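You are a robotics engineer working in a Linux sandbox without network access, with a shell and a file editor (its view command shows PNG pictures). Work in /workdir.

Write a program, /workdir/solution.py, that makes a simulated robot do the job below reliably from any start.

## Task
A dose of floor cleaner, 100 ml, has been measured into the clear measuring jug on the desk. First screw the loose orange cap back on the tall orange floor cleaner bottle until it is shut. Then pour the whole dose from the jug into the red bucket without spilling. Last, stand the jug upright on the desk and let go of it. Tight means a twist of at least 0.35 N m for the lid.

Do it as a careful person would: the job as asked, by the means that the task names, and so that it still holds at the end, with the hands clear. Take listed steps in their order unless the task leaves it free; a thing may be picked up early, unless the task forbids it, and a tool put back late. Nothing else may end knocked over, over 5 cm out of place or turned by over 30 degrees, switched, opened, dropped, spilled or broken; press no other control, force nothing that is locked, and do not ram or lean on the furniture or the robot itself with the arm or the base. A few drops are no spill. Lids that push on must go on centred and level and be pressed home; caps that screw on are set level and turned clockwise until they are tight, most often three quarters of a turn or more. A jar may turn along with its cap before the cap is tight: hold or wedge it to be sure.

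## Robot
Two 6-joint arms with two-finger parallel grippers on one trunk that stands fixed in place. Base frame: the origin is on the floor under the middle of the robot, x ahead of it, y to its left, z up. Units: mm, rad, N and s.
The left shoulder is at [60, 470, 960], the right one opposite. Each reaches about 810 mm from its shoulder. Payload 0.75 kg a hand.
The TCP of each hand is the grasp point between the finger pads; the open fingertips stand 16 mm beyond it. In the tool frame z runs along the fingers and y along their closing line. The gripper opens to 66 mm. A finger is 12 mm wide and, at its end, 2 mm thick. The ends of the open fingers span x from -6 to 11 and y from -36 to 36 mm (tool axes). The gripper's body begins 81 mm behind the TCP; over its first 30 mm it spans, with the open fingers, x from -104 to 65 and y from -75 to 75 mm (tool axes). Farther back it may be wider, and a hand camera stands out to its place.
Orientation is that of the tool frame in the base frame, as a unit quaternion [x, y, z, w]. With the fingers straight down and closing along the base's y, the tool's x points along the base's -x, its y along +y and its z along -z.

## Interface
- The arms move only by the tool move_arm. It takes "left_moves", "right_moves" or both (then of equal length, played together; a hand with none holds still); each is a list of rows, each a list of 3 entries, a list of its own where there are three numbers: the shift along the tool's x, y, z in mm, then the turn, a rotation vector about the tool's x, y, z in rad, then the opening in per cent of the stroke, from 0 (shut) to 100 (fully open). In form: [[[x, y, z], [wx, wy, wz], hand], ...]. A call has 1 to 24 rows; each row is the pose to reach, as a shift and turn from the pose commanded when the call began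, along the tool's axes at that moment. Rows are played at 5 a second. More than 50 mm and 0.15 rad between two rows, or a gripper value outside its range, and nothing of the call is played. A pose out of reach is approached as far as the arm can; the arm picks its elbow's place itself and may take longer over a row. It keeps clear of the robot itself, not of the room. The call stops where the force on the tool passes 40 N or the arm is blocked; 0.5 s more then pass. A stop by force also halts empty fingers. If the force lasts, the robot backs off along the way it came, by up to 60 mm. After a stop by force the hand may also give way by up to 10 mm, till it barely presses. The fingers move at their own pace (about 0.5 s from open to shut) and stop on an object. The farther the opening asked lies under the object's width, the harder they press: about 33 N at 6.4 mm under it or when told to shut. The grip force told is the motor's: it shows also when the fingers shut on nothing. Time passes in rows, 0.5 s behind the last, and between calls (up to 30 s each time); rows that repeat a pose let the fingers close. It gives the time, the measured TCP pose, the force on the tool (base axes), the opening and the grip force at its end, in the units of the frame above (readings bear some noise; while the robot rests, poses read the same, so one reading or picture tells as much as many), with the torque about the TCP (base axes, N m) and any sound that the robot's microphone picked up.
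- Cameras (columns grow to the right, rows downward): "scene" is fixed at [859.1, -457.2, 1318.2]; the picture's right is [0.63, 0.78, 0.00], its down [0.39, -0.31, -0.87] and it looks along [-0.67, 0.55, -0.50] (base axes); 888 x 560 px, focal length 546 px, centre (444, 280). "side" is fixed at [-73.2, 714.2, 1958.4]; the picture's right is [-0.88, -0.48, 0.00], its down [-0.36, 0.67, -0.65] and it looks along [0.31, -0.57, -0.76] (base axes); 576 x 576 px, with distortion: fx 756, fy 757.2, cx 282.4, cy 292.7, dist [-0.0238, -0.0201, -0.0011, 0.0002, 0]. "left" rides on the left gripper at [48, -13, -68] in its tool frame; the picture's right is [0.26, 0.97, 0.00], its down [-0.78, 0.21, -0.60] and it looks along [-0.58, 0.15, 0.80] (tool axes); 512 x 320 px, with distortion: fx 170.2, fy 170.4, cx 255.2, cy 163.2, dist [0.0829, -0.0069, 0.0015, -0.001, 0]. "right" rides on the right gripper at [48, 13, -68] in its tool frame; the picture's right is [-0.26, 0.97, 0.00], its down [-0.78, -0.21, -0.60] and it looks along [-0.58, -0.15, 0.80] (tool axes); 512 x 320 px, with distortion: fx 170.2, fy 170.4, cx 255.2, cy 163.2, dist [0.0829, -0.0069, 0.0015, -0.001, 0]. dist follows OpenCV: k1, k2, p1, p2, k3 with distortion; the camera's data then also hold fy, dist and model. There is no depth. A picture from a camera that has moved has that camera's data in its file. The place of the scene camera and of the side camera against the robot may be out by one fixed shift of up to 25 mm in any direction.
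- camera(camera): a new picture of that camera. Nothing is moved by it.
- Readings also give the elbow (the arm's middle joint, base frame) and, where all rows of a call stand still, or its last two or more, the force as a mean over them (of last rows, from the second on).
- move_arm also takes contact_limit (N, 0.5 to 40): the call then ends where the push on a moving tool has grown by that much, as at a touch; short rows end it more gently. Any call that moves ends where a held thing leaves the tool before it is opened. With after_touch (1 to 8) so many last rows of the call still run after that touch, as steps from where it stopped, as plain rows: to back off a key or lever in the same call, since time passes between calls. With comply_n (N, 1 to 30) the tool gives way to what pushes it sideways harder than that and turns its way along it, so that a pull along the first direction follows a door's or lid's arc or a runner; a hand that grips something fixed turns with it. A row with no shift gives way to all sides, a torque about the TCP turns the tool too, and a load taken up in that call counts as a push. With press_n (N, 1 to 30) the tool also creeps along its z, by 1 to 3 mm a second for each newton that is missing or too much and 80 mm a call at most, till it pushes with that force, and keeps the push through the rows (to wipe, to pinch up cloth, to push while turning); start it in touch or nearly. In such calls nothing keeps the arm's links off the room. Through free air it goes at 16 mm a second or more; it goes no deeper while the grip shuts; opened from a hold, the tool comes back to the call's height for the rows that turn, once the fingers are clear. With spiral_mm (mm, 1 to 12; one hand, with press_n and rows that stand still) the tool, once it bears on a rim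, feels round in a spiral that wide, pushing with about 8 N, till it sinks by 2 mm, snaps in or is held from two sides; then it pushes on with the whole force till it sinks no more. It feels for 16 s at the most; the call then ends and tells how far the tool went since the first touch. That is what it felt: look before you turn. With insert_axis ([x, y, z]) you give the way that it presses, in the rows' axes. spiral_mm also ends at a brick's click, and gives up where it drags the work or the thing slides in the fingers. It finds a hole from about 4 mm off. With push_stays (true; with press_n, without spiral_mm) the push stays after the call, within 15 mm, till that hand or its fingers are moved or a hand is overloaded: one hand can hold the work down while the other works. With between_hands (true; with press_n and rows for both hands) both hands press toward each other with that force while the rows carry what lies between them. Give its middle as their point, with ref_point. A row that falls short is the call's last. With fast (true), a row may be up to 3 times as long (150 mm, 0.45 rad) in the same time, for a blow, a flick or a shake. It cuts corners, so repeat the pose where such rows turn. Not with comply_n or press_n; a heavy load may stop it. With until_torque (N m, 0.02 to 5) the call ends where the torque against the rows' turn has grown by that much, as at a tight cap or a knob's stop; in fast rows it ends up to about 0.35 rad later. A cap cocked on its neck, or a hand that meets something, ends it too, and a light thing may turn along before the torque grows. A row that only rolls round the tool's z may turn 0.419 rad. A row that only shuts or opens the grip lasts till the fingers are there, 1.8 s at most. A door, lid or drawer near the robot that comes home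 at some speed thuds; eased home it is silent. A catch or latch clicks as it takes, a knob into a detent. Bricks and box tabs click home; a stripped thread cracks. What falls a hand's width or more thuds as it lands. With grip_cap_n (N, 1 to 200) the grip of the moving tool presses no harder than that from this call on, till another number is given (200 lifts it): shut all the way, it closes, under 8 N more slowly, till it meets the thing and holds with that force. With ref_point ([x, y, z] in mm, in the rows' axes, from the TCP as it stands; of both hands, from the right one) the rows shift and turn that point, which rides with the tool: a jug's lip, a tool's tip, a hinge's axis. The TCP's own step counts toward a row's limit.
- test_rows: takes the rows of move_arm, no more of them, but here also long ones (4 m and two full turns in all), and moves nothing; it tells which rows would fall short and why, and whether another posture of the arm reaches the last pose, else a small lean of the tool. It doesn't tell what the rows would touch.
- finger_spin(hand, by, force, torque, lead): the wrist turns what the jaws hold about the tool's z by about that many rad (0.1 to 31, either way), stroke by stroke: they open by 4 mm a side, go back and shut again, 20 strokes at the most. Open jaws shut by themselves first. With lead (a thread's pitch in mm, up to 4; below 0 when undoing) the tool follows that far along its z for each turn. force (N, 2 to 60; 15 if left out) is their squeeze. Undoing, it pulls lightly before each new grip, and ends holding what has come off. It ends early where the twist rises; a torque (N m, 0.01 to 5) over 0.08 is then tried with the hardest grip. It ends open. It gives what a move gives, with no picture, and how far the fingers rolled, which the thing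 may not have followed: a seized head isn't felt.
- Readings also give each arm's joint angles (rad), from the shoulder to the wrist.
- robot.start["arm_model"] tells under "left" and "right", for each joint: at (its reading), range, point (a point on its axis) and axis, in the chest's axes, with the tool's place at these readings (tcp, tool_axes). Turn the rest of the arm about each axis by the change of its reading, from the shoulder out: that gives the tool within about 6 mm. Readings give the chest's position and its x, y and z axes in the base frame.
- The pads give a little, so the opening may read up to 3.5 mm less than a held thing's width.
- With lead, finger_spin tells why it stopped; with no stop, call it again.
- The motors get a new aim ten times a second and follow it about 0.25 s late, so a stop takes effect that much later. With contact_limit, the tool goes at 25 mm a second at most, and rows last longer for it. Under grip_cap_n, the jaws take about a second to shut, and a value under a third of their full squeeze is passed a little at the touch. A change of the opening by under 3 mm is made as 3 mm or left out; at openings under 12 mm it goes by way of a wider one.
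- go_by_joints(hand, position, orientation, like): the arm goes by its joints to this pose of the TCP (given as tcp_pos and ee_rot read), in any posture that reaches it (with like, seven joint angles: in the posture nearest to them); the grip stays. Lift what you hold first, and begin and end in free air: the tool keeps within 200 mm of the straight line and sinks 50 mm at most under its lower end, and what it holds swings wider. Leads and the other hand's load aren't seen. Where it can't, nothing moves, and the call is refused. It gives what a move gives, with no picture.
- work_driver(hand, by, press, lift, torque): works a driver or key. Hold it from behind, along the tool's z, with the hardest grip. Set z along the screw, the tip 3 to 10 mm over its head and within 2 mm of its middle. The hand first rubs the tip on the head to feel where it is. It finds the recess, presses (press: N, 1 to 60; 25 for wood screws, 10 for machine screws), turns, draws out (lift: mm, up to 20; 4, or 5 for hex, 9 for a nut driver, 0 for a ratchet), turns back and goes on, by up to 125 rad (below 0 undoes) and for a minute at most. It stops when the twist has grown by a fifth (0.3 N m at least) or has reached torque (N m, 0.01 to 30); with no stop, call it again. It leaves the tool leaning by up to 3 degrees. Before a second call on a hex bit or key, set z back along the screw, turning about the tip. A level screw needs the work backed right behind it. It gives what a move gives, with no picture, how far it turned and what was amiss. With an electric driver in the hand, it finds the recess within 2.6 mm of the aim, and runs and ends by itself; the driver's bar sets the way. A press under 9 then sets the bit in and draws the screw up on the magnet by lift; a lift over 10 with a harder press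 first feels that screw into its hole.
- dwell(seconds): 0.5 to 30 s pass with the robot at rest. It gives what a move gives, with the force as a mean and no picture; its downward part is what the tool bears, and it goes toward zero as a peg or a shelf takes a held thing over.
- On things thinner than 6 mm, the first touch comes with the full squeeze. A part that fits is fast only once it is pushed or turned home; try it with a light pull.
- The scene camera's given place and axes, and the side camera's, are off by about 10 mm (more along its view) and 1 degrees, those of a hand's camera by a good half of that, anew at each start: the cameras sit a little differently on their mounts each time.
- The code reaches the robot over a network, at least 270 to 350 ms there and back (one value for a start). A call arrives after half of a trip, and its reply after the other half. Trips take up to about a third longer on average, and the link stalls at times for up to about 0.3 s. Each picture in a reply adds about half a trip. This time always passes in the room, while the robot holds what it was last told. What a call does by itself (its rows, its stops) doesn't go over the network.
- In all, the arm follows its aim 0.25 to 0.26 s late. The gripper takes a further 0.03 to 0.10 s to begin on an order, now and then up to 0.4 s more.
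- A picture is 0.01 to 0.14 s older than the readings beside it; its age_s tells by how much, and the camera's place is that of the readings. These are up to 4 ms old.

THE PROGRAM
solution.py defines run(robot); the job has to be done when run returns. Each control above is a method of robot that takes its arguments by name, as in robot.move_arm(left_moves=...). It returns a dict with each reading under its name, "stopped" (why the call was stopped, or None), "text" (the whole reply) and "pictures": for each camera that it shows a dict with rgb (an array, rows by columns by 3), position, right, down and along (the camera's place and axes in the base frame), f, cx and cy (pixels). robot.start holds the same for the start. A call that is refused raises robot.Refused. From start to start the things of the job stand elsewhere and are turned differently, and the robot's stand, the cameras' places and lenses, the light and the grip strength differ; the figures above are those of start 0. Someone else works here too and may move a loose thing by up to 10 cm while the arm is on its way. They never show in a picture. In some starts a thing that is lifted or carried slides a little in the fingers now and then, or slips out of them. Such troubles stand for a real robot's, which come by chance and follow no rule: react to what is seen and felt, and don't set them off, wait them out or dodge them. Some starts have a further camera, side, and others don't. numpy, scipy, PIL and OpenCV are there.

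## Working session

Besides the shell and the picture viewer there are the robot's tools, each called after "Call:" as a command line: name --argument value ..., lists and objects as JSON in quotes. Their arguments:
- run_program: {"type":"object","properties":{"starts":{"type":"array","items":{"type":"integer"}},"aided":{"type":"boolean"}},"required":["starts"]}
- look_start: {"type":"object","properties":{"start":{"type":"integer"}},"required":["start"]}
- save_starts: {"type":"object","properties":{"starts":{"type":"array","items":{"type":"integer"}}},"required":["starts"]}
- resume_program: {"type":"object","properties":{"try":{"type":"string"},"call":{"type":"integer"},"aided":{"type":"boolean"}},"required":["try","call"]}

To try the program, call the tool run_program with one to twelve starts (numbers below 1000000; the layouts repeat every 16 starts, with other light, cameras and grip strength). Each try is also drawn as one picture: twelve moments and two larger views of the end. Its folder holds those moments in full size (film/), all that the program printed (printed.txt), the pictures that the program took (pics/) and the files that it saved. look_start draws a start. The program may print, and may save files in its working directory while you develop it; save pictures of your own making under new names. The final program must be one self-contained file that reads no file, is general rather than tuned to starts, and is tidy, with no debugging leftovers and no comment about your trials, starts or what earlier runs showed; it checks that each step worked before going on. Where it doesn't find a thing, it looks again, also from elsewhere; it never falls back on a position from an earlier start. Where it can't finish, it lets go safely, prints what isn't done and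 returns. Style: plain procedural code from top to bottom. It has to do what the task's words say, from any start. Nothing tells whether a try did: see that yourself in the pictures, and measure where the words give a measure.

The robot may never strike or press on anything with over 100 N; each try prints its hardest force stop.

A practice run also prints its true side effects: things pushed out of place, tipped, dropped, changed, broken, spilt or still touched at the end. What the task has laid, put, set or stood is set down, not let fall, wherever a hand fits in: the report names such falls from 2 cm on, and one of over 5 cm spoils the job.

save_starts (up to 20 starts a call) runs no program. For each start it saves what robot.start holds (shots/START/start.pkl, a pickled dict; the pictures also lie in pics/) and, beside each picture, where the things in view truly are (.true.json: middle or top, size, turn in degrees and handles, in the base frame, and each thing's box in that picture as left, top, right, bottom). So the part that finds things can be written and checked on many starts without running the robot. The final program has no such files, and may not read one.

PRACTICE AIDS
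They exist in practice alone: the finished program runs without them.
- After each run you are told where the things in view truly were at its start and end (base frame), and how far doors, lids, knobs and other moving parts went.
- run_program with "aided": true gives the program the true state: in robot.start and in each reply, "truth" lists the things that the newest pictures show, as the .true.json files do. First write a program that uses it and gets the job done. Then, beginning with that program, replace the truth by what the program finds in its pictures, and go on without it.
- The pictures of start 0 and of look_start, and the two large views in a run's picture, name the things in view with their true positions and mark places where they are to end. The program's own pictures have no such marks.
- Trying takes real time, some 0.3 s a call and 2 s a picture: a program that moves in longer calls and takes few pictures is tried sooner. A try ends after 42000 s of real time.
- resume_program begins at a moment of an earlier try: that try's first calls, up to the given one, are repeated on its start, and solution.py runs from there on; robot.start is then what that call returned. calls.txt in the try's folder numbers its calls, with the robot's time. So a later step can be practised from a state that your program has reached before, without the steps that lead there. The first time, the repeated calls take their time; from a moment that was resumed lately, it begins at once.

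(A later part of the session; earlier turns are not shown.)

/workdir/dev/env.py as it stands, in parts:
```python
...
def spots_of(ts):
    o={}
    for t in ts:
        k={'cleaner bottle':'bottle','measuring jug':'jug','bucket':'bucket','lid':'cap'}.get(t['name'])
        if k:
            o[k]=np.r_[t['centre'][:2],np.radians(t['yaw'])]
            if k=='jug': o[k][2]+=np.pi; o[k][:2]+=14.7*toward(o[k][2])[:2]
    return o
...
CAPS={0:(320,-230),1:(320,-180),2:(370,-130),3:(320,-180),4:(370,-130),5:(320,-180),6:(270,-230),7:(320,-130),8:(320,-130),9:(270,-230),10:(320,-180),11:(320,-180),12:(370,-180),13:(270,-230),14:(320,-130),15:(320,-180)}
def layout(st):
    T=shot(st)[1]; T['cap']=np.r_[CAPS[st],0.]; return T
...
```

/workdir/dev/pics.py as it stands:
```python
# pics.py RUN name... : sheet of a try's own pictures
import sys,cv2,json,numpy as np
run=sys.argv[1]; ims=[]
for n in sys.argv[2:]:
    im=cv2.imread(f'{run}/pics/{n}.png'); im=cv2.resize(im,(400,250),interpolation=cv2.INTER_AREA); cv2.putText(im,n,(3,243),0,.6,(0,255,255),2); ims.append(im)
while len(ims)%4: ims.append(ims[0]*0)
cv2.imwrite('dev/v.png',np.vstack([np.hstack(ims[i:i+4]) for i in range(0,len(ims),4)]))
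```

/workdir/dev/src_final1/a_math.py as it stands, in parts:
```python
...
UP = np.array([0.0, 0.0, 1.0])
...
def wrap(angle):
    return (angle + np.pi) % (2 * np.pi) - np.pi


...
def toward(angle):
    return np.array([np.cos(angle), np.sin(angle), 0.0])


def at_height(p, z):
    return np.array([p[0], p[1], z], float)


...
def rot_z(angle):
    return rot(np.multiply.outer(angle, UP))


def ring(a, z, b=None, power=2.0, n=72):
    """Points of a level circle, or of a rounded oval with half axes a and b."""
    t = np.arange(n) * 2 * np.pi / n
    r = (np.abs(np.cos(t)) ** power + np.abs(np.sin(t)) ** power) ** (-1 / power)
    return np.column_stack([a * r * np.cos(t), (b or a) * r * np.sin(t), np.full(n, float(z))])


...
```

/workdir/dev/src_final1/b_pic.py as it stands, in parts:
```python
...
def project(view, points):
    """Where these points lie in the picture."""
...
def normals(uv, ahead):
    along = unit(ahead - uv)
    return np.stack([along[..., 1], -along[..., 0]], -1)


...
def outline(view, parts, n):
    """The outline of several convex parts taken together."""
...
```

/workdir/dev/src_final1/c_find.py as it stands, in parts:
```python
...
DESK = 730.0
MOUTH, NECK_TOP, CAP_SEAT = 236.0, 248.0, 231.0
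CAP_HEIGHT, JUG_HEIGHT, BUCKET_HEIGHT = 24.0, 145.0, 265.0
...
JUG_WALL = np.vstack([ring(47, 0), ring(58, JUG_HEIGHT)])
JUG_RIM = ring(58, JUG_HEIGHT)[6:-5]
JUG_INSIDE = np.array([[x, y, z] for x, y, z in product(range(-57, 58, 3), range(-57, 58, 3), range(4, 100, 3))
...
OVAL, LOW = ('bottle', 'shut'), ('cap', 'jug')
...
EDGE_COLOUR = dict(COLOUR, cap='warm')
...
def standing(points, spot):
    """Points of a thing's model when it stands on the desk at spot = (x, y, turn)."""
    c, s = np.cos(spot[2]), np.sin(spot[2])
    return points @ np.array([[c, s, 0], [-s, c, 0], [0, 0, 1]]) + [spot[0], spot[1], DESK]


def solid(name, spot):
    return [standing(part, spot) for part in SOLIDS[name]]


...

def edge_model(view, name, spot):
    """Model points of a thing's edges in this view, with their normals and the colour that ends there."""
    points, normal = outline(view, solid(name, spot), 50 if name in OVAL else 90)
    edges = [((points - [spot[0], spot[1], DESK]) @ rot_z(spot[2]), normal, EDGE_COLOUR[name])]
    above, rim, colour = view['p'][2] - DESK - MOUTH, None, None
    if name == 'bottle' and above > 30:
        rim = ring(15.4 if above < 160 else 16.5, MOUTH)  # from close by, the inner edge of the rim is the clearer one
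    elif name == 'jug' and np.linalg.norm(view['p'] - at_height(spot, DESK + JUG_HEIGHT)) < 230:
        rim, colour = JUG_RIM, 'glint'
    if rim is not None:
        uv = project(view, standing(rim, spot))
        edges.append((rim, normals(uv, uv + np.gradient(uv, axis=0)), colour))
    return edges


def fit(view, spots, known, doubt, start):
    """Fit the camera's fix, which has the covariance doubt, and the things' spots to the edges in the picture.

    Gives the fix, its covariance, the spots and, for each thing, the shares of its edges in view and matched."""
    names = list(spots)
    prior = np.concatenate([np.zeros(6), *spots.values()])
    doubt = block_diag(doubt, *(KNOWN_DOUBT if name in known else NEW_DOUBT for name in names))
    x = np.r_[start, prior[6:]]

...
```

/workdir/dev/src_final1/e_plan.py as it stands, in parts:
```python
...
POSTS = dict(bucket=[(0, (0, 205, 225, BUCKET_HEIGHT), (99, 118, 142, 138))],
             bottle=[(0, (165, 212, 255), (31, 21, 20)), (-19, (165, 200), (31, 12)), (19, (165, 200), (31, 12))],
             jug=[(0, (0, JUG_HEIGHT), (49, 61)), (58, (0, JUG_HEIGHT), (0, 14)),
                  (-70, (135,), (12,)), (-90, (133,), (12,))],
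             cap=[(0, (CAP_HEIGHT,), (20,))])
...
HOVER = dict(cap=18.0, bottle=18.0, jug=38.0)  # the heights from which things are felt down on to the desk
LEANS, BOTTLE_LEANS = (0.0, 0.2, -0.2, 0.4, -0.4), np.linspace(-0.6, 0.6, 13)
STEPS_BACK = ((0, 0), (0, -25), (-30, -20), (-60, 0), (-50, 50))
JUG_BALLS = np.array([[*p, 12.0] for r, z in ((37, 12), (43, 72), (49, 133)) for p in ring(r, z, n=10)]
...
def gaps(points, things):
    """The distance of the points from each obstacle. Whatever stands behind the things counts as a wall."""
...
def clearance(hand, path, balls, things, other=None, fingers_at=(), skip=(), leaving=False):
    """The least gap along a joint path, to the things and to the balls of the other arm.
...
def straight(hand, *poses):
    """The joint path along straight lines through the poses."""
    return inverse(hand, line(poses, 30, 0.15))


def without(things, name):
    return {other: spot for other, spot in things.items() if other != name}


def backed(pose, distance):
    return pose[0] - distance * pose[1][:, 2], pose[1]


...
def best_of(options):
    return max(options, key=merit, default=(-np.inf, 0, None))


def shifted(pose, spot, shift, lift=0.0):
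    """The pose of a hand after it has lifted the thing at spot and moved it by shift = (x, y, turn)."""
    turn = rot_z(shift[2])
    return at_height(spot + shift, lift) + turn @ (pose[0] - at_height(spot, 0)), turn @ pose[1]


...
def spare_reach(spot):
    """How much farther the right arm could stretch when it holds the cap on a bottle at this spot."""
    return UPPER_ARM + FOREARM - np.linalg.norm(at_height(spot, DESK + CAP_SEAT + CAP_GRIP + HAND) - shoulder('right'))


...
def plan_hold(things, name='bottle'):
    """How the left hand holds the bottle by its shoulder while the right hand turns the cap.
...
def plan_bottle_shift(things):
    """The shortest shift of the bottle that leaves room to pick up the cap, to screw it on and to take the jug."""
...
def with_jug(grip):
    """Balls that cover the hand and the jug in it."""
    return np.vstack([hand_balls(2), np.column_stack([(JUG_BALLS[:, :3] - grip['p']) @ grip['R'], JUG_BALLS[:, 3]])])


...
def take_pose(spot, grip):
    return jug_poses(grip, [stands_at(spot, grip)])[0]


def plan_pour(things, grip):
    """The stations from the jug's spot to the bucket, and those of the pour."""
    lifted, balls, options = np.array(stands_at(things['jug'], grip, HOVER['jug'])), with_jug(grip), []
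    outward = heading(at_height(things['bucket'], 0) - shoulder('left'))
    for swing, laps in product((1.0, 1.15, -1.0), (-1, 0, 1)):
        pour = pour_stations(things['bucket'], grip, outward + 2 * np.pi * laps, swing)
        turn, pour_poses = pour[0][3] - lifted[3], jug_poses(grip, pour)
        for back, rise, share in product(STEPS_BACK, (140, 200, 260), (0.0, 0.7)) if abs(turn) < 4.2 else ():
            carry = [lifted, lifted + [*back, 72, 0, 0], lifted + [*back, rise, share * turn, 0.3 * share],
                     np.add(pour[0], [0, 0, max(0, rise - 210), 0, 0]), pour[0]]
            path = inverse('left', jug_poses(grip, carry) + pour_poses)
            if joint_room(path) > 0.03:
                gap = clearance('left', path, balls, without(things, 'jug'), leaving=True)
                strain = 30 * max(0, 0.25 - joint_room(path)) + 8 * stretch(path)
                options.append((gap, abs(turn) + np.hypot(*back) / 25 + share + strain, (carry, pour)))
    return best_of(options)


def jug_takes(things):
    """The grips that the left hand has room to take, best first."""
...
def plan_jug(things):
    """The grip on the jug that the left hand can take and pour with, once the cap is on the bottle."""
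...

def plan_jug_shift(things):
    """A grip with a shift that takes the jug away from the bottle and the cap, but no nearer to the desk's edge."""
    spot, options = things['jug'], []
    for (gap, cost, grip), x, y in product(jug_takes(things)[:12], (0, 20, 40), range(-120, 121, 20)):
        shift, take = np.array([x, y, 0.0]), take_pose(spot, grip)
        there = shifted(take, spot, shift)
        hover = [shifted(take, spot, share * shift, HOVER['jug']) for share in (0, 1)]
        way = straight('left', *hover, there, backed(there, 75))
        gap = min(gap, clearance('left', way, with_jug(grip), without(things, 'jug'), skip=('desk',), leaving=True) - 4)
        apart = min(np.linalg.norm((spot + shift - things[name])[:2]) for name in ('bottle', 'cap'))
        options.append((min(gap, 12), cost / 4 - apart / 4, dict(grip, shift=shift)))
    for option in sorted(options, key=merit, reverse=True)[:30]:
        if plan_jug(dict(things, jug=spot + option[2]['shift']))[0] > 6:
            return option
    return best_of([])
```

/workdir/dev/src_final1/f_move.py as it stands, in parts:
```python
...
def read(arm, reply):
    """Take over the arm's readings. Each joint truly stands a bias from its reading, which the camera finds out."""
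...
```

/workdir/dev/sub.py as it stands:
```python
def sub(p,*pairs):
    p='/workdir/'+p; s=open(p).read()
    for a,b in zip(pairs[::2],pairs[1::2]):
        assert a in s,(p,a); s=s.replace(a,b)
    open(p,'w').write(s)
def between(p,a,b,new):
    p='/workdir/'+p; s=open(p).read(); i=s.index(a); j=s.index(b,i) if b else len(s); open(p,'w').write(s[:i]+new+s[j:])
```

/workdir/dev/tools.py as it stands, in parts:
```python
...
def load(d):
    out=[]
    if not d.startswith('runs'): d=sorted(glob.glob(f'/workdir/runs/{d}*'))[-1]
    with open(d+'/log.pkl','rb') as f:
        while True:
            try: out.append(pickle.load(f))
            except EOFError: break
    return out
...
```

```bash
cd /workdir && cat > /tmp/t7.py <<'E'
exec(open('/workdir/dev/env.py').read())
for st in range(16):
    T=layout(st); print(st,{k:(np.r_[v[:2],np.degrees(wrap(v[2]))]).round().astype(int).tolist() for k,v in T.items()})
# moves of things in aided logs, when no arm was near
for run in sorted(glob.glob('runs/03[2-9]_*')):
    try: L=load(run)
    except Exception as e: continue
    last={}
    for i,(n,kw,o) in enumerate(L):
        if n=='refused': continue
        if n!='camera': tcp=(o['left_tcp_pos'],o['right_tcp_pos'],o['left_gripper_width'],o['right_gripper_width'])
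        for k,v in spots_of(o.get('truth') or []).items():
            if k in last and np.linalg.norm((v-last[k][1])[:2])>20 and (k=='bucket' or min(tcp[2:])>30) and k!='cap':
                print(run[5:],k,last[k][0],i,(v-last[k][1])[:2].round(),round(np.degrees(wrap(v[2]-last[k][1][2]))),np.round(tcp[0]),np.round(tcp[1]),tcp[2:])
            last[k]=(i,v)
E
python3 /tmp/t7.py | cut -c1-190
```

```text
0 {'bottle': [425, -145, -51], 'jug': [360, -10, 0], 'bucket': [421, 210, 99], 'cap': [320, -230, 0]}
1 {'bottle': [357, -79, 162], 'jug': [360, 40, 0], 'bucket': [414, 252, -179], 'cap': [320, -180, 0]}
2 {'bottle': [465, -48, -180], 'jug': [414, 65, -176], 'bucket': [450, 290, -90], 'cap': [370, -130, 0]}
3 {'bottle': [430, -118, 137], 'jug': [401, 39, 4], 'bucket': [412, 258, -88], 'cap': [320, -180, 0]}
4 {'bottle': [487, -86, -52], 'jug': [410, 90, 0], 'bucket': [450, 290, -90], 'cap': [370, -130, 0]}
5 {'bottle': [423, -118, -34], 'jug': [456, 34, 173], 'bucket': [398, 248, -179], 'cap': [320, -180, 0]}
6 {'bottle': [424, -141, -47], 'jug': [317, -101, 0], 'bucket': [372, 221, -180], 'cap': [270, -230, 0]}
7 {'bottle': [442, -78, -29], 'jug': [364, 67, -171], 'bucket': [400, 290, -90], 'cap': [320, -130, 0]}
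8 {'bottle': [438, -85, -111], 'jug': [360, 90, 0], 'bucket': [396, 310, -97], 'cap': [320, -130, 0]}
9 {'bottle': [351, -219, 68], 'jug': [317, -33, -7], 'bucket': [350, 190, -90], 'cap': [270, -230, 0]}
10 {'bottle': [446, -123, -101], 'jug': [360, 40, 0], 'bucket': [400, 240, -90], 'cap': [320, -180, 0]}
11 {'bottle': [459, -130, 97], 'jug': [336, 1, -179], 'bucket': [400, 240, -90], 'cap': [320, -180, 0]}
12 {'bottle': [539, -165, 63], 'jug': [410, 40, 0], 'bucket': [450, 240, -90], 'cap': [370, -180, 0]}
13 {'bottle': [386, -197, -141], 'jug': [310, -10, 0], 'bucket': [340, 200, 5], 'cap': [270, -230, 0]}
14 {'bottle': [447, -66, 139], 'jug': [360, 90, 0], 'bucket': [406, 298, -87], 'cap': [320, -130, 0]}
15 {'bottle': [413, -154, 56], 'jug': [360, 40, 0], 'bucket': [400, 240, -90], 'cap': [320, -180, 0]}
032_start2 bottle 71 72 [-41.   4.] 0 [ 243.  441. 1174.] [409. -61. 994.] (66.0, 32.8)
032_start4 bottle 24 25 [-19. -11.] 0 [ 242.  441. 1173.] [462. -98. 991.] (65.9, 33.0)
032_start4 bottle 236 237 [ 13. -20.] -1 [ 241.  441. 1174.] [ 485. -135.  990.] (65.9, 32.6)
033_start2 bottle 30 31 [-30.   1.] 1 [ 243.  441. 1174.] [416. -57. 976.] (66.0, 32.8)
034_start6 bottle 23 24 [33. 55.] 0 [ 241.  440. 1175.] [455. -85. 983.] (66.0, 33.2)
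034_start7 bottle 26 27 [  6. -29.] -1 [ 243.  445. 1174.] [ 453. -113.  974.] (66.0, 33.5)
034_start9 bottle 22 23 [32. 33.] 0 [ 242.  439. 1174.] [ 382. -193.  980.] (66.0, 33.9)
035_start12 bottle 27 28 [-32.   9.] 76 [ 243.  441. 1175.] [ 506. -165.  982.] (66.0, 32.6)
035_start14 bucket 209 210 [13. 24.] 4 [ 375.  299. 1176.] [ 259. -450. 1172.] (0.0, 65.6)
035_start25 bottle 21 22 [10. 30.] 83 [ 244.  440. 1175.] [ 359. -194.  988.] (66.0, 32.8)
035_start6 bucket 32 33 [ 6. 24.] -3 [270.  50. 881.] [ 250. -441. 1173.] (3.3, 66.0)
036_start2 bottle 32 33 [ -1. -34.] -7 [ 242.  441. 1174.] [ 458. -103.  979.] (66.0, 33.3)
036_start6 bottle 87 88 [-13. -27.] 27 [ 242.  444. 1178.] [ 409. -169.  994.] (65.8, 33.0)
037_start18 bottle 42 43 [ 6. 23.] 4 [ 244.  444. 1173.] [464. -57. 971.] (66.0, 32.3)
037_start20 bottle 24 25 [-15. -27.] 12 [ 244.  443. 1174.] [ 471. -115.  986.] (65.9, 34.6)
038_start18 bottle 27 28 [ -2. -48.] -9 [ 243.  444. 1174.] [ 456. -107.  991.] (66.0, 32.6)
038_start22 bottle 88 89 [-14. -30.] 27 [ 246.  443. 1178.] [ 410. -169.  988.] (65.8, 34.5)
038_start28 bottle 24 25 [-28.  15.] 77 [ 242.  440. 1175.] [ 507. -155.  981.] (65.9, 34.6)
038_start29 bucket 194 195 [ 37. -37.] -5 [244. -33. 946.] [ 250. -446. 1171.] (34.1, 65.8)
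038_start36 bottle 23 24 [-12. -27.] 12 [ 243.  444. 1174.] [ 470. -119.  991.] (65.9, 33.0)
038_start41 bottle 25 26 [-3. 29.] 78 [ 242.  441. 1174.] [ 349. -196.  985.] (66.0, 34.8)
```

```bash
cd /workdir
python3 - <<'E'
exec(open('/workdir/dev/sub.py').read())
sub('/workdir/src/c_find.py',"JUG_RIM = ring(58, JUG_HEIGHT)[6:-5]","JUG_RIM = ring(58.5, JUG_HEIGHT, n=144)[12:-11]")
between('/workdir/src/c_find.py','def edge_model(','def fit(view','''def edge_model(view, name, spot):
    """Model points of a thing's edges in this view, with their normals and the colour that ends there."""
    points, normal = outline(view, solid(name, spot), 50 if name in OVAL else 90)
    points, eye = (points - at_height(spot, DESK)) @ rot_z(spot[2]), (view['p'] - at_height(spot, DESK)) @ rot_z(spot[2])
    used, rim, colour = np.full(len(points), True), None, None
    if name == 'bottle' and eye[2] > MOUTH + 30:
        rim = ring(15.4 if eye[2] < MOUTH + 160 else 16.5, MOUTH)  # from close by, the inner edge is the clearer one
    elif name == 'jug' and np.linalg.norm(eye - JUG_HEIGHT * UP) < 230:
        at_rim = points + (eye - points) * (JUG_HEIGHT - points[:, 2:]) / (eye[2] - points[:, 2:])
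        used, rim, colour = np.hypot(*at_rim.T[:2]) < 55, JUG_RIM, 'glint'  # through the wall the dose looks smaller
    edges = [(points[used], normal[used], EDGE_COLOUR[name])] if used.any() else []
    if rim is not None:
        uv = project(view, standing(rim, spot))
        edges.append((rim, normals(uv, uv + np.gradient(uv, axis=0)), colour))
    return edges


''')
E
sed -n '/^def edge_model/,/^def fit/p' src/c_find.py | awk 'length>120'
cat > dev/stress.py <<'E'
# stress.py make | builds dev/moved.pkl: layouts after make_room with one thing moved at random
exec(open('/workdir/dev/env.py').read())
def apart(T):
    """least gap between the things' own posts"""
    o=np.inf
    for n,s in T.items():
        for along,hs,rs in POSTS[n]:
            lo=0 if len(hs)>1 or n=='cap' else hs[0]
            P=np.vstack([ring(np.interp(z,hs,rs),DESK+z,n=24) for z in np.linspace(lo,hs[-1],6)])+at_height(s,0)+along*toward(s[2])
            g=gaps(P,without(T,n)); o=min(o,*(g[k].min() for k in T if k!=n))
    return o
def ready(st):
    T=layout(st); g,_,sh=plan_bottle_shift(T)
    if g<4: T['jug']=T['jug']+plan_jug_shift(T)[2]['shift']; g,_,sh=plan_bottle_shift(T)
    T['bottle']=T['bottle']+sh; return T
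if sys.argv[1:]==['make']:
    rng=np.random.default_rng(1); out=[]
    for st in range(16):
        T0=layout(st); T1=ready(st); edge=CAPS[st][0]-30; T1['shut']=T1.pop('bottle'); del T1['cap']
        for stage,T,names in (('A',T0,('bucket','jug','bottle','cap')),('C',T1,('bucket','jug','shut'))):
            for n in names:
                k=0
                for _ in range(200):
                    d=np.r_[rng.uniform(40,100)*toward(rng.uniform(0,7))[:2],rng.uniform(-.3,.3)]; M=dict(T,**{n:T[n]+d})
                    r=dict(bucket=100,jug=48,bottle=45,shut=45,cap=20)[n]
                    back=max(s[0]+(150 if m=='bucket' else 110) for m,s in T0.items())
                    if apart(M)>8 and edge+r<M[n][0]<back-r-(45 if n=='bucket' else 15):
                        out.append((st,stage,n,d,M)); k+=1
                        if k==(6 if n=='bucket' and stage=='C' else 3): break
    pickle.dump(out,open('/workdir/dev/moved.pkl','wb')); print(len(out))
E
python3 dev/stress.py make
cat > /tmp/s1.py <<'E'
exec(open('/workdir/dev/stress.py').read())
from multiprocessing import Pool
def job(c):
    st,stage,n,d,M=c
    return plan_jug(M)[0],plan_hold(M,'shut')[0]
C=[c for c in pickle.load(open('dev/moved.pkl','rb')) if c[1]=='C']
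R=Pool(2).map(job,C); pickle.dump(R,open('/tmp/s1.pkl','wb'))
for n in ('bucket','jug','shut'):
    r=np.array([r for c,r in zip(C,R) if c[2]==n]); print(n,len(r),'jug<0',(r[:,0]<0).sum(),'jug<5',(r[:,0]<5).sum(),'hold<0',(r[:,1]<0).sum())
E
time OMP_NUM_THREADS=1 python3 /tmp/s1.py
```

```text
375
bucket 94 jug<0 0 jug<5 0 hold<0 0
jug 48 jug<0 5 jug<5 6 hold<0 3
shut 48 jug<0 1 jug<5 2 hold<0 9Traceback (most recent call last):
  File "<stdin>", line 2, in <module>
  File "<string>", line 2, in sub
FileNotFoundError: [Errno 2] No such file or directory: '/workdir//workdir/src/c_find.py'

real	0m33.554s
user	1m3.700s
sys	0m0.121s
```

```bash
cd /workdir && python3 - <<'E'
exec(open('/workdir/dev/sub.py').read())
sub('src/c_find.py',"JUG_RIM = ring(58, JUG_HEIGHT)[6:-5]","JUG_RIM = ring(58.5, JUG_HEIGHT, n=144)[12:-11]")
between('src/c_find.py','def edge_model(','def fit(view','''def edge_model(view, name, spot):
    """Model points of a thing's edges in this view, with their normals and the colour that ends there."""
    points, normal = outline(view, solid(name, spot), 50 if name in OVAL else 90)
    points, eye = ((p - at_height(spot, DESK)) @ rot_z(spot[2]) for p in (points, view['p']))
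    used, rim, colour = np.full(len(points), True), None, None
    if name == 'bottle' and eye[2] > MOUTH + 30:
        rim = ring(15.4 if eye[2] < MOUTH + 160 else 16.5, MOUTH)  # from close by, the inner edge is the clearer one
    elif name == 'jug' and np.linalg.norm(eye - JUG_HEIGHT * UP) < 230:
        at_rim = points + (eye - points) * (JUG_HEIGHT - points[:, 2:]) / (eye[2] - points[:, 2:])
        used, rim, colour = np.hypot(*at_rim.T[:2]) < 55, JUG_RIM, 'glint'  # through the wall the dose looks smaller
    edges = [(points[used], normal[used], EDGE_COLOUR[name])] if used.any() else []
    if rim is not None:
        uv = project(view, standing(rim, spot))
        edges.append((rim, normals(uv, uv + np.gradient(uv, axis=0)), colour))
    return edges


''')
sub('dev/stress.py',"<back-r-(45 if n=='bucket' else 15)","<back-r+(20 if n=='bucket' else 0)","apart(M)>8","apart(M)>5","k==(6 if n=='bucket' and stage=='C' else 3)","k==(12 if n=='bucket' and stage=='C' else 3)")
E
sed -n '/^def edge_model/,/^def fit/p' src/c_find.py | awk 'length>120'; cat dev/sub.py; python3 dev/stress.py make;  OMP_NUM_THREADS=1 python3 /tmp/s1.py
```

```text
def sub(p,*pairs):
    p='/workdir/'+p; s=open(p).read()
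    for a,b in zip(pairs[::2],pairs[1::2]):
        assert a in s,(p,a); s=s.replace(a,b)
    open(p,'w').write(s)
def between(p,a,b,new):
    p='/workdir/'+p; s=open(p).read(); i=s.index(a); j=s.index(b,i) if b else len(s); open(p,'w').write(s[:i]+new+s[j:])
474
bucket 192 jug<0 1 jug<5 2 hold<0 0
jug 48 jug<0 4 jug<5 6 hold<0 2
shut 48 jug<0 0 jug<5 1 hold<0 14
```

```bash
cd /workdir && ls runs/042_start5006/pics/*.png | xargs -n1 basename | sed s/.png// | tr '\n' ' '; python3 dev/pics.py runs/042_start5006 $(ls runs/042_start5006/pics/*scene.png | xargs -n1 basename | sed s/.png// | head -12)
```

```text
000_left 000_right 000_scene 000_side 005_side 006_scene 009_right 012_right 015_scene 016_side 017_right 023_right 061_side 062_scene 065_right 067_right 071_scene 072_side 073_right 078_right 088_scene 089_right 093_right 145_side 146_scene 148_right 150_right 154_left 156_left 160_scene 161_left 169_side 170_scene 172_right 174_right 178_left 180_left 184_scene 185_left 191_left 201_scene 202_side 203_right 209_right 247_side 248_scene 250_right 252_right 255_left 258_left 262_scene 263_left 268_left 275_left 277_scene 278_left 281_scene 282_left 284_scene 285_left 287_scene 288_left 301_left 339_scene 
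```

View /workdir/dev/v.png

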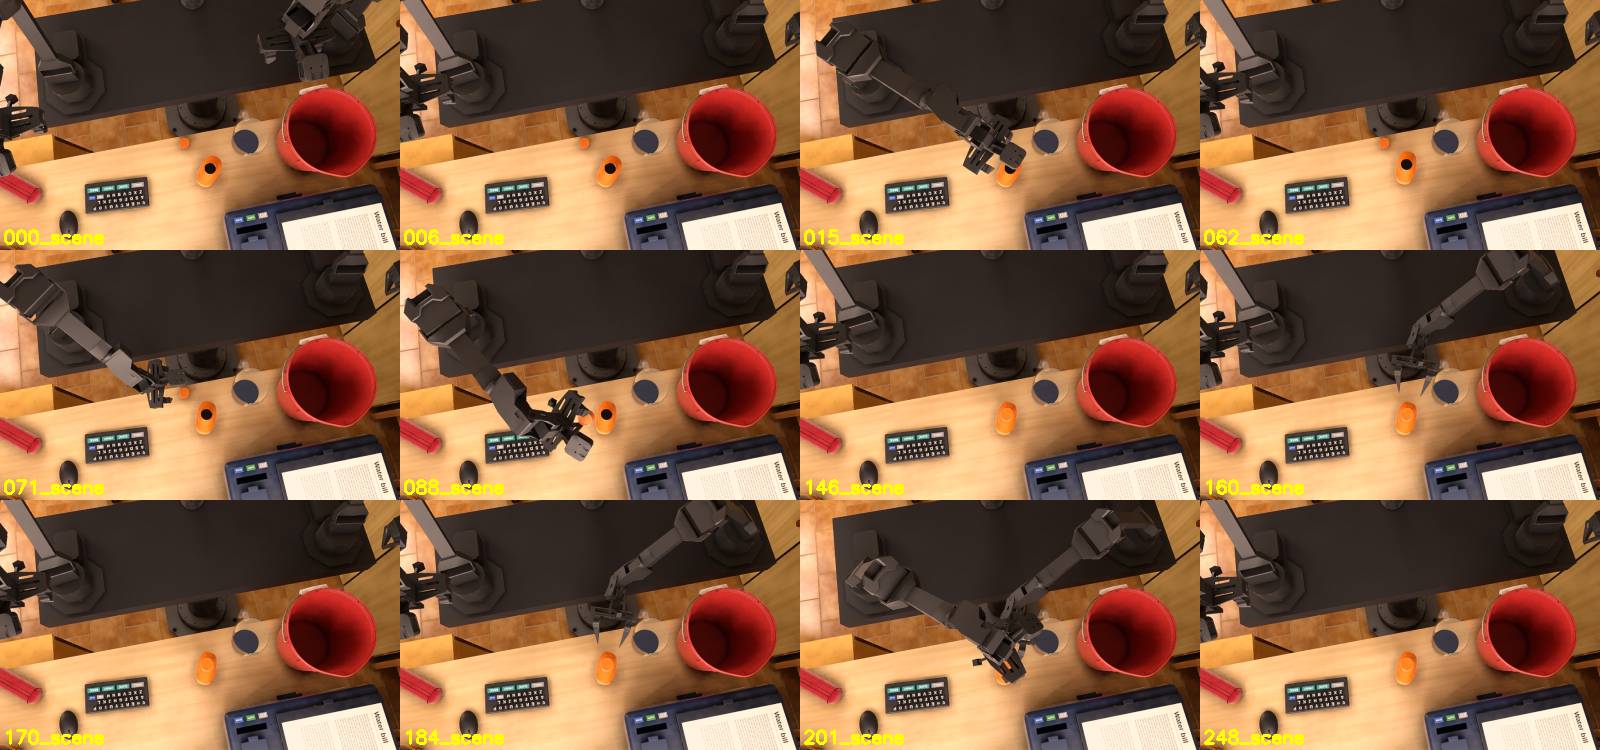

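```bash
cd /workdir && cat > /tmp/s2.py <<'E'
exec(open('/workdir/dev/stress.py').read())
from multiprocessing import Pool
def job(st):
    global STEPS_BACK
    T=ready(st); del T['cap']; T['shut']=T.pop('bottle'); S=STEPS_BACK
    g,_,grip=plan_jug(T); gp,c,(carry,pour)=plan_pour(T,grip); o='%2d edge %3d pours %4.0f gap %2.0f back %s rise %.0f |'%(st,T['jug'][0]-CAPS[st][0]+30,np.degrees(grip['pours']),gp,(carry[1]-carry[0])[:2],carry[2][2]-carry[0][2])
    for b in ((0,0),(0,-25),(0,-45),(20,-35),(-15,-25),(-30,-20),(-30,0),(-60,0),(-50,50)):
        STEPS_BACK=(b,); o+=' %3.0f'%max(-99,plan_pour(T,grip)[0])
    STEPS_BACK=S; return o
print(*Pool(2).map(job,range(16)),sep='\n')
E
OMP_NUM_THREADS=1 python3 /tmp/s2.py; sed -n 1,400p runs/042_start5002/calls.txt | tail -3; ls runs/042_start5002/pics/*.png | xargs -n1 basename | sed s/.png// | tr '\n' ' '
```

```text
 0 edge  69 pours   46 gap 29 back [-60.   0.] rise 140 |   9 -99 -99 -99 -99  26  20  29   4
 1 edge  69 pours  -46 gap 15 back [0. 0.] rise 140 |  15  11  -9   5  10  15  15  15   6
 2 edge  74 pours -112 gap 28 back [-60.   0.] rise 200 |  12 -99 -99 -99  26  27  28  28  -5
 3 edge 110 pours   68 gap 23 back [-60.   0.] rise 200 |  -1 -99 -99 -99 -99 -99  20  23 -21
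 4 edge  69 pours   46 gap 26 back [-30. -20.] rise 140 |   3 -99 -99 -99  17  26  11  15 -24
 5 edge 166 pours -112 gap 12 back [-60.   0.] rise 200 | -12 -99 -99 -99  -2  -2   9  12 -34
 6 edge  76 pours  -46 gap 22 back [0. 0.] rise 140 |  22  21 -99 -99  25  23  23   9  13
 7 edge  74 pours -112 gap 24 back [-60.   0.] rise 140 |  22  24 -99 -99  24  24  24  24  -5
 8 edge  69 pours   46 gap 30 back [-60.   0.] rise 140 |  16  27  28  21  30  30  29  30 -10
 9 edge  76 pours   68 gap 20 back [0. 0.] rise 200 |  20 -99 -99 -99 -99  23  23  10  -9
10 edge  69 pours   46 gap 26 back [-30. -20.] rise 200 |   1  14  15   6  18  26  11  15 -24
11 edge  46 pours -132 gap 21 back [-50.  50.] rise 260 | -67 -99 -99 -99 -99 -63 -65 -63  21
12 edge  69 pours   46 gap 23 back [-30. -20.] rise 140 |   3 -99 -99 -99  13  23  11  15 -24
13 edge  69 pours   68 gap 16 back [-30. -20.] rise 200 |  11  19 -99 -99  21  16  16   5 -21
14 edge  69 pours   90 gap 35 back [-30. -20.] rise 200 |  11  18 -99 -99  22  35  20  24 -14
15 edge  69 pours   46 gap 26 back [-30. -20.] rise 200 |   1  14  15   6  18  26  11  15 -24
289 600.6 s move_arm
290 603.9 s move_arm
291 604.2 s camera
000_left 000_right 000_scene 000_side 003_side 004_scene 007_right 009_right 012_scene 013_side 014_right 017_right 053_side 054_scene 057_right 059_right 062_scene 063_side 064_right 069_right 078_scene 079_side 080_right 086_right 130_side 131_scene 133_right 135_right 139_left 141_left 145_scene 146_left 152_left 159_scene 160_side 161_right 166_right 203_side 204_scene 206_right 208_right 212_left 214_left 217_scene 218_left 223_left 228_left 230_scene 231_left 239_side 241_scene 243_right 245_right 249_left 251_left 254_scene 255_left 259_left 263_left 265_scene 266_left 268_scene 269_left 271_scene 272_left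 274_scene 275_left 287_left 301_left 329_scene 
```

```bash
cd /workdir && ls runs/042_start5002/film; sed -n 228,246p runs/042_start5002/calls.txt | tr '\n' ';'; python3 dev/pics.py runs/042_start5002 217_scene 228_left 230_scene 231_left 239_side 241_scene 245_right 329_scene
```

```text
00_0s.png
01_35s.png
02_71s.png
03_99s.png
04_140s.png
05_199s.png
06_264s.png
07_356s.png
08_428s.png
09_462s.png
10_550s.png
11_604s.png
228 416.8 s move_arm;229 418.6 s move_arm;230 419.0 s camera;231 422.3 s move_arm;232 422.7 s camera;233 423.2 s camera;234 427.5 s move_arm;235 427.8 s camera;236 428.3 s camera;237 432.9 s move_arm;238 433.2 s camera;239 433.8 s camera;240 437.5 s move_arm;241 437.8 s camera;242 438.3 s camera;243 444.2 s move_arm;244 449.8 s move_arm;245 455.3 s move_arm;246 462.2 s dwell;
```

View /workdir/dev/v.png

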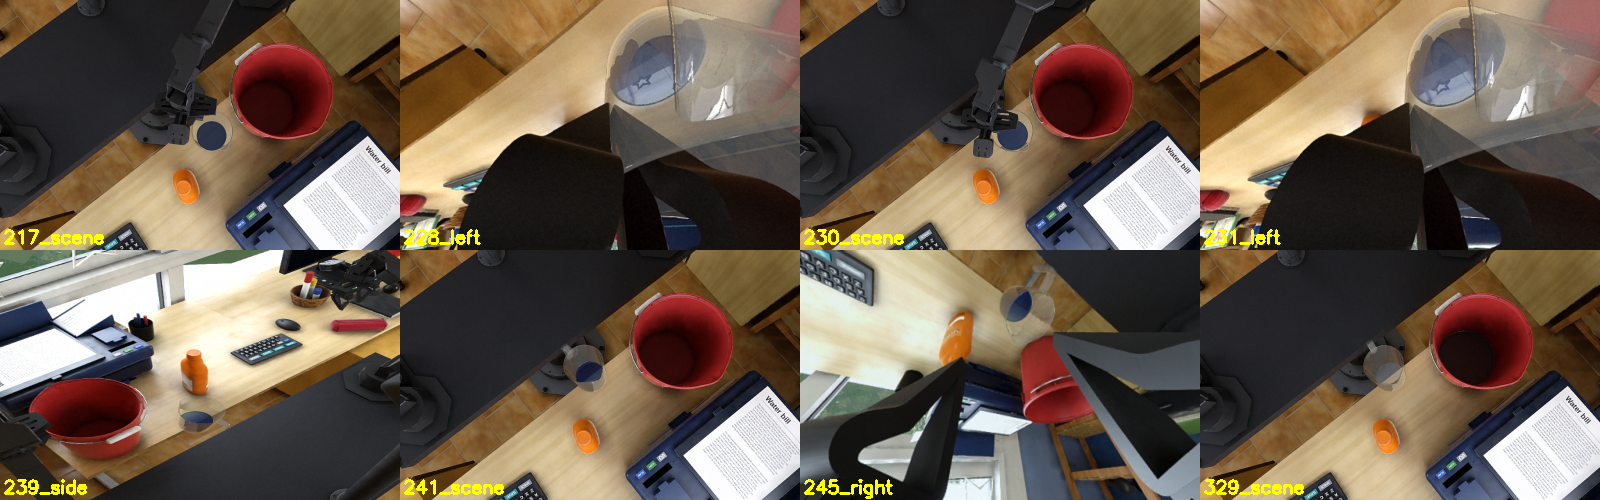

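```bash
cd /workdir && python3 - <<'E'
exec(open('/workdir/dev/sub.py').read())
between('src/e_plan.py','def plan_jug_shift(',None,'''def room_to_shift(things, grip, shift):
    """The clearance while the left hand shifts the jug and lets go of it. More than 12 mm is no better."""
    spot, take = things['jug'], take_pose(things['jug'], grip)
    there = shifted(take, spot, shift)
    hover = [shifted(take, spot, share * shift, HOVER['jug']) for share in (0, 1)]
    way = straight('left', *hover, there, backed(there, 75))
    return min(clearance('left', way, with_jug(grip), without(things, 'jug'), skip=('desk',), leaving=True) - 4, 12)


def plan_jug_shift(things):
    """A grip with a shift that takes the jug away from the other things, but no nearer to the desk's edge."""
    spot, others, options = things['jug'], without(things, 'jug'), []
    for (gap, cost, grip), x, y in product(jug_takes(things)[:12], (0, 20, 40), range(-120, 121, 20)):
        shift = np.array([x, y, 0.0])
        apart = min(itemgetter(*others)(gaps(at_height(spot + shift, DESK), others)))
        options.append((min(gap, room_to_shift(things, grip, shift)), cost / 4 - apart / 4, dict(grip, shift=shift)))
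    for option in sorted(options, key=merit, reverse=True)[:30]:
        if plan_jug(dict(things, jug=spot + option[2]['shift']))[0] > 6:
            return option
    return best_of([])


''')
sub('src/e_plan.py',"STEPS_BACK = ((0, 0), (0, -25), (-30, -20), (-60, 0), (-50, 50))","STEPS_BACK = ((0, 0), (0, -25), (-15, -25), (-30, -20), (-60, 0), (-50, 50))",
"abs(turn) + np.hypot(*back) / 25 + share + strain","abs(turn) + np.hypot(6 * back[0], back[1]) / 30 + share + strain")
E
cat > /tmp/s3.py <<'E'
exec(open('/workdir/dev/stress.py').read())
from multiprocessing import Pool
C=[c for c in pickle.load(open('dev/moved.pkl','rb')) if c[1]=='C']; R=pickle.load(open('/tmp/s1.pkl','rb'))
C=[c for c,r in zip(C,R) if r[0]<5 or r[1]<0]
for dx,dy in ((0,0),(4,-4),(-4,-3),(-3,5)):
    C.append((1,'C','5009',np.zeros(3),dict(bucket=np.array([453.+dx,204+dy,0]),jug=np.array([360.,40,0]),shut=np.array([358,-78,2.8]))))
def job(c):
    st,stage,n,d,M=c; t=time.time(); g=plan_jug(M)[0]; h=plan_hold(M,'shut')[0]
    o='%2d %6s %s jug %.0f hold %.0f spare %.0f takes %s'%(st,n,d[:2].round(),max(g,-99),max(h,-99),spare_reach(M['shut']),[round(x[0]) for x in jug_takes(M)[:3]])
    s=plan_jug_shift(M)
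    if s[2]: N=dict(M,jug=M['jug']+s[2]['shift']); o+=' -> %.0f %s jug %.0f hold %.0f'%(s[0],s[2]['shift'][:2],plan_jug(N)[0],max(plan_hold(N,'shut')[0],-99))
    return o+' %.0fs'%(time.time()-t)
print(*Pool(2).map(job,C),sep='\n')
T=layout(6); s=plan_jug_shift(T); T['jug']=T['jug']+s[2]['shift']; print(s[0],s[2]['shift'],plan_bottle_shift(T))
E
OMP_NUM_THREADS=1 python3 /tmp/s3.py
```

```text
 1 bucket [ 16. -47.] jug -20 hold 16 spare 67 takes [15, 8] -> -20 [  0. -40.] jug 13 hold 16 3s
 1    jug [95. 29.] jug 4 hold 16 spare 67 takes [10, 10, 9] 8s
 1    jug [96.  3.] jug -99 hold 16 spare 67 takes [] 0s
 1    jug [46.  3.] jug -99 hold 16 spare 67 takes [12] -> 0 [  0. -20.] jug 15 hold 16 1s
 2    jug [ 77. -60.] jug -2 hold 26 spare 12 takes [27, 27, 28] -> 11 [ 0. 40.] jug 8 hold 26 2s
 2   shut [50. 26.] jug 19 hold -99 spare -39 takes [27, 28, 28] -> 12 [0. 0.] jug 19 hold -99 2s
 2   shut [62. 60.] jug 21 hold -99 spare -69 takes [27, 28, 28] -> 12 [ 0. 20.] jug 17 hold -99 2s
 4   shut [87. 13.] jug 26 hold -99 spare -52 takes [27, 27, 27] -> 12 [  0. -40.] jug 24 hold -99 1s
 5 bucket [ 54. -23.] jug 4 hold 25 spare 54 takes [17, 13, 12] -> 4 [ 20. -20.] jug 8 hold 25 3s
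 5    jug [-11. -43.] jug -1 hold 25 spare 54 takes [28, 23, 5] -> 2 [ 0. 40.] jug 10 hold 25 2s
 5   shut [92. 19.] jug 12 hold -99 spare -22 takes [28, 23, 22] -> 12 [ 0. 20.] jug 9 hold -99 4s
 6   shut [  9. -97.] jug 22 hold -99 spare 139 takes [28, 28, 28] -> 12 [  0. -40.] jug 27 hold -99 1s
 7   shut [53. 76.] jug 21 hold -99 spare -70 takes [27, 27, 26] -> 12 [ 0. 20.] jug 16 hold -99 2s
 7   shut [52.  9.] jug 20 hold -99 spare -25 takes [27, 27, 26] -> 12 [0. 0.] jug 20 hold -99 2s
 9    jug [ 15. -44.] jug 14 hold -99 spare 123 takes [28, 20, 20] -> 12 [ 0. 40.] jug 18 hold 18 1s
 9   shut [ 15. -41.] jug 17 hold -99 spare 135 takes [28, 28, 20] -> 12 [  0. -20.] jug 13 hold -99 1s
 9   shut [-71.  37.] jug 3 hold 16 spare 144 takes [23, 17, 17] -> 12 [20. 20.] jug 14 hold 16 1s
10   shut [ 54. -64.] jug 20 hold -99 spare 37 takes [27, 27, 28] -> 12 [  0. -60.] jug 24 hold -99 1s
12   shut [-36. -45.] jug 20 hold -99 spare 70 takes [27, 28, 28] -> 12 [  0. -60.] jug 24 hold -99 1s
12   shut [ 32. -60.] jug 20 hold -99 spare 22 takes [27, 28, 28] -> 12 [  0. -80.] jug 27 hold -99 1s
13    jug [  8. -76.] jug 20 hold -99 spare 126 takes [27, 27, 28] -> 12 [40. 60.] jug 17 hold 18 1s
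13    jug [85.  0.] jug 4 hold 21 spare 126 takes [20, 23, 15] -> 12 [  0. -20.] jug 14 hold 21 1s
13   shut [ 29. -57.] jug 17 hold -99 spare 135 takes [28, 28, 20] -> 11 [  0. -60.] jug 24 hold -99 1s
14   shut [53. 37.] jug 27 hold -99 spare -41 takes [27, 27, 27] -> 12 [  0. -20.] jug 27 hold -99 1s
14   shut [56. 16.] jug 27 hold -99 spare -29 takes [27, 27, 27] -> 12 [  0. -20.] jug 27 hold -99 1s
 1   5009 [0. 0.] jug -30 hold 16 spare 66 takes [21, 15, 6] -> -2 [ 0. 20.] jug 8 hold 16 2s
 1   5009 [0. 0.] jug -29 hold 16 spare 66 takes [21, 15, 6] -> -2 [ 0. 20.] jug 8 hold 16 2s
 1   5009 [0. 0.] jug -25 hold 16 spare 66 takes [21, 10, 6] -> -2 [ 0. 20.] jug 7 hold 16 2s
 1   5009 [0. 0.] jug -31 hold 16 spare 66 takes [21, 16, 6] -> -3 [ 0. 20.] jug 14 hold 16 2s
8.588902919491886 [ 0. 80.  0.] (np.float64(16.076748456164843), 6.0, array([-21.21, -21.21,   0.47]))
```

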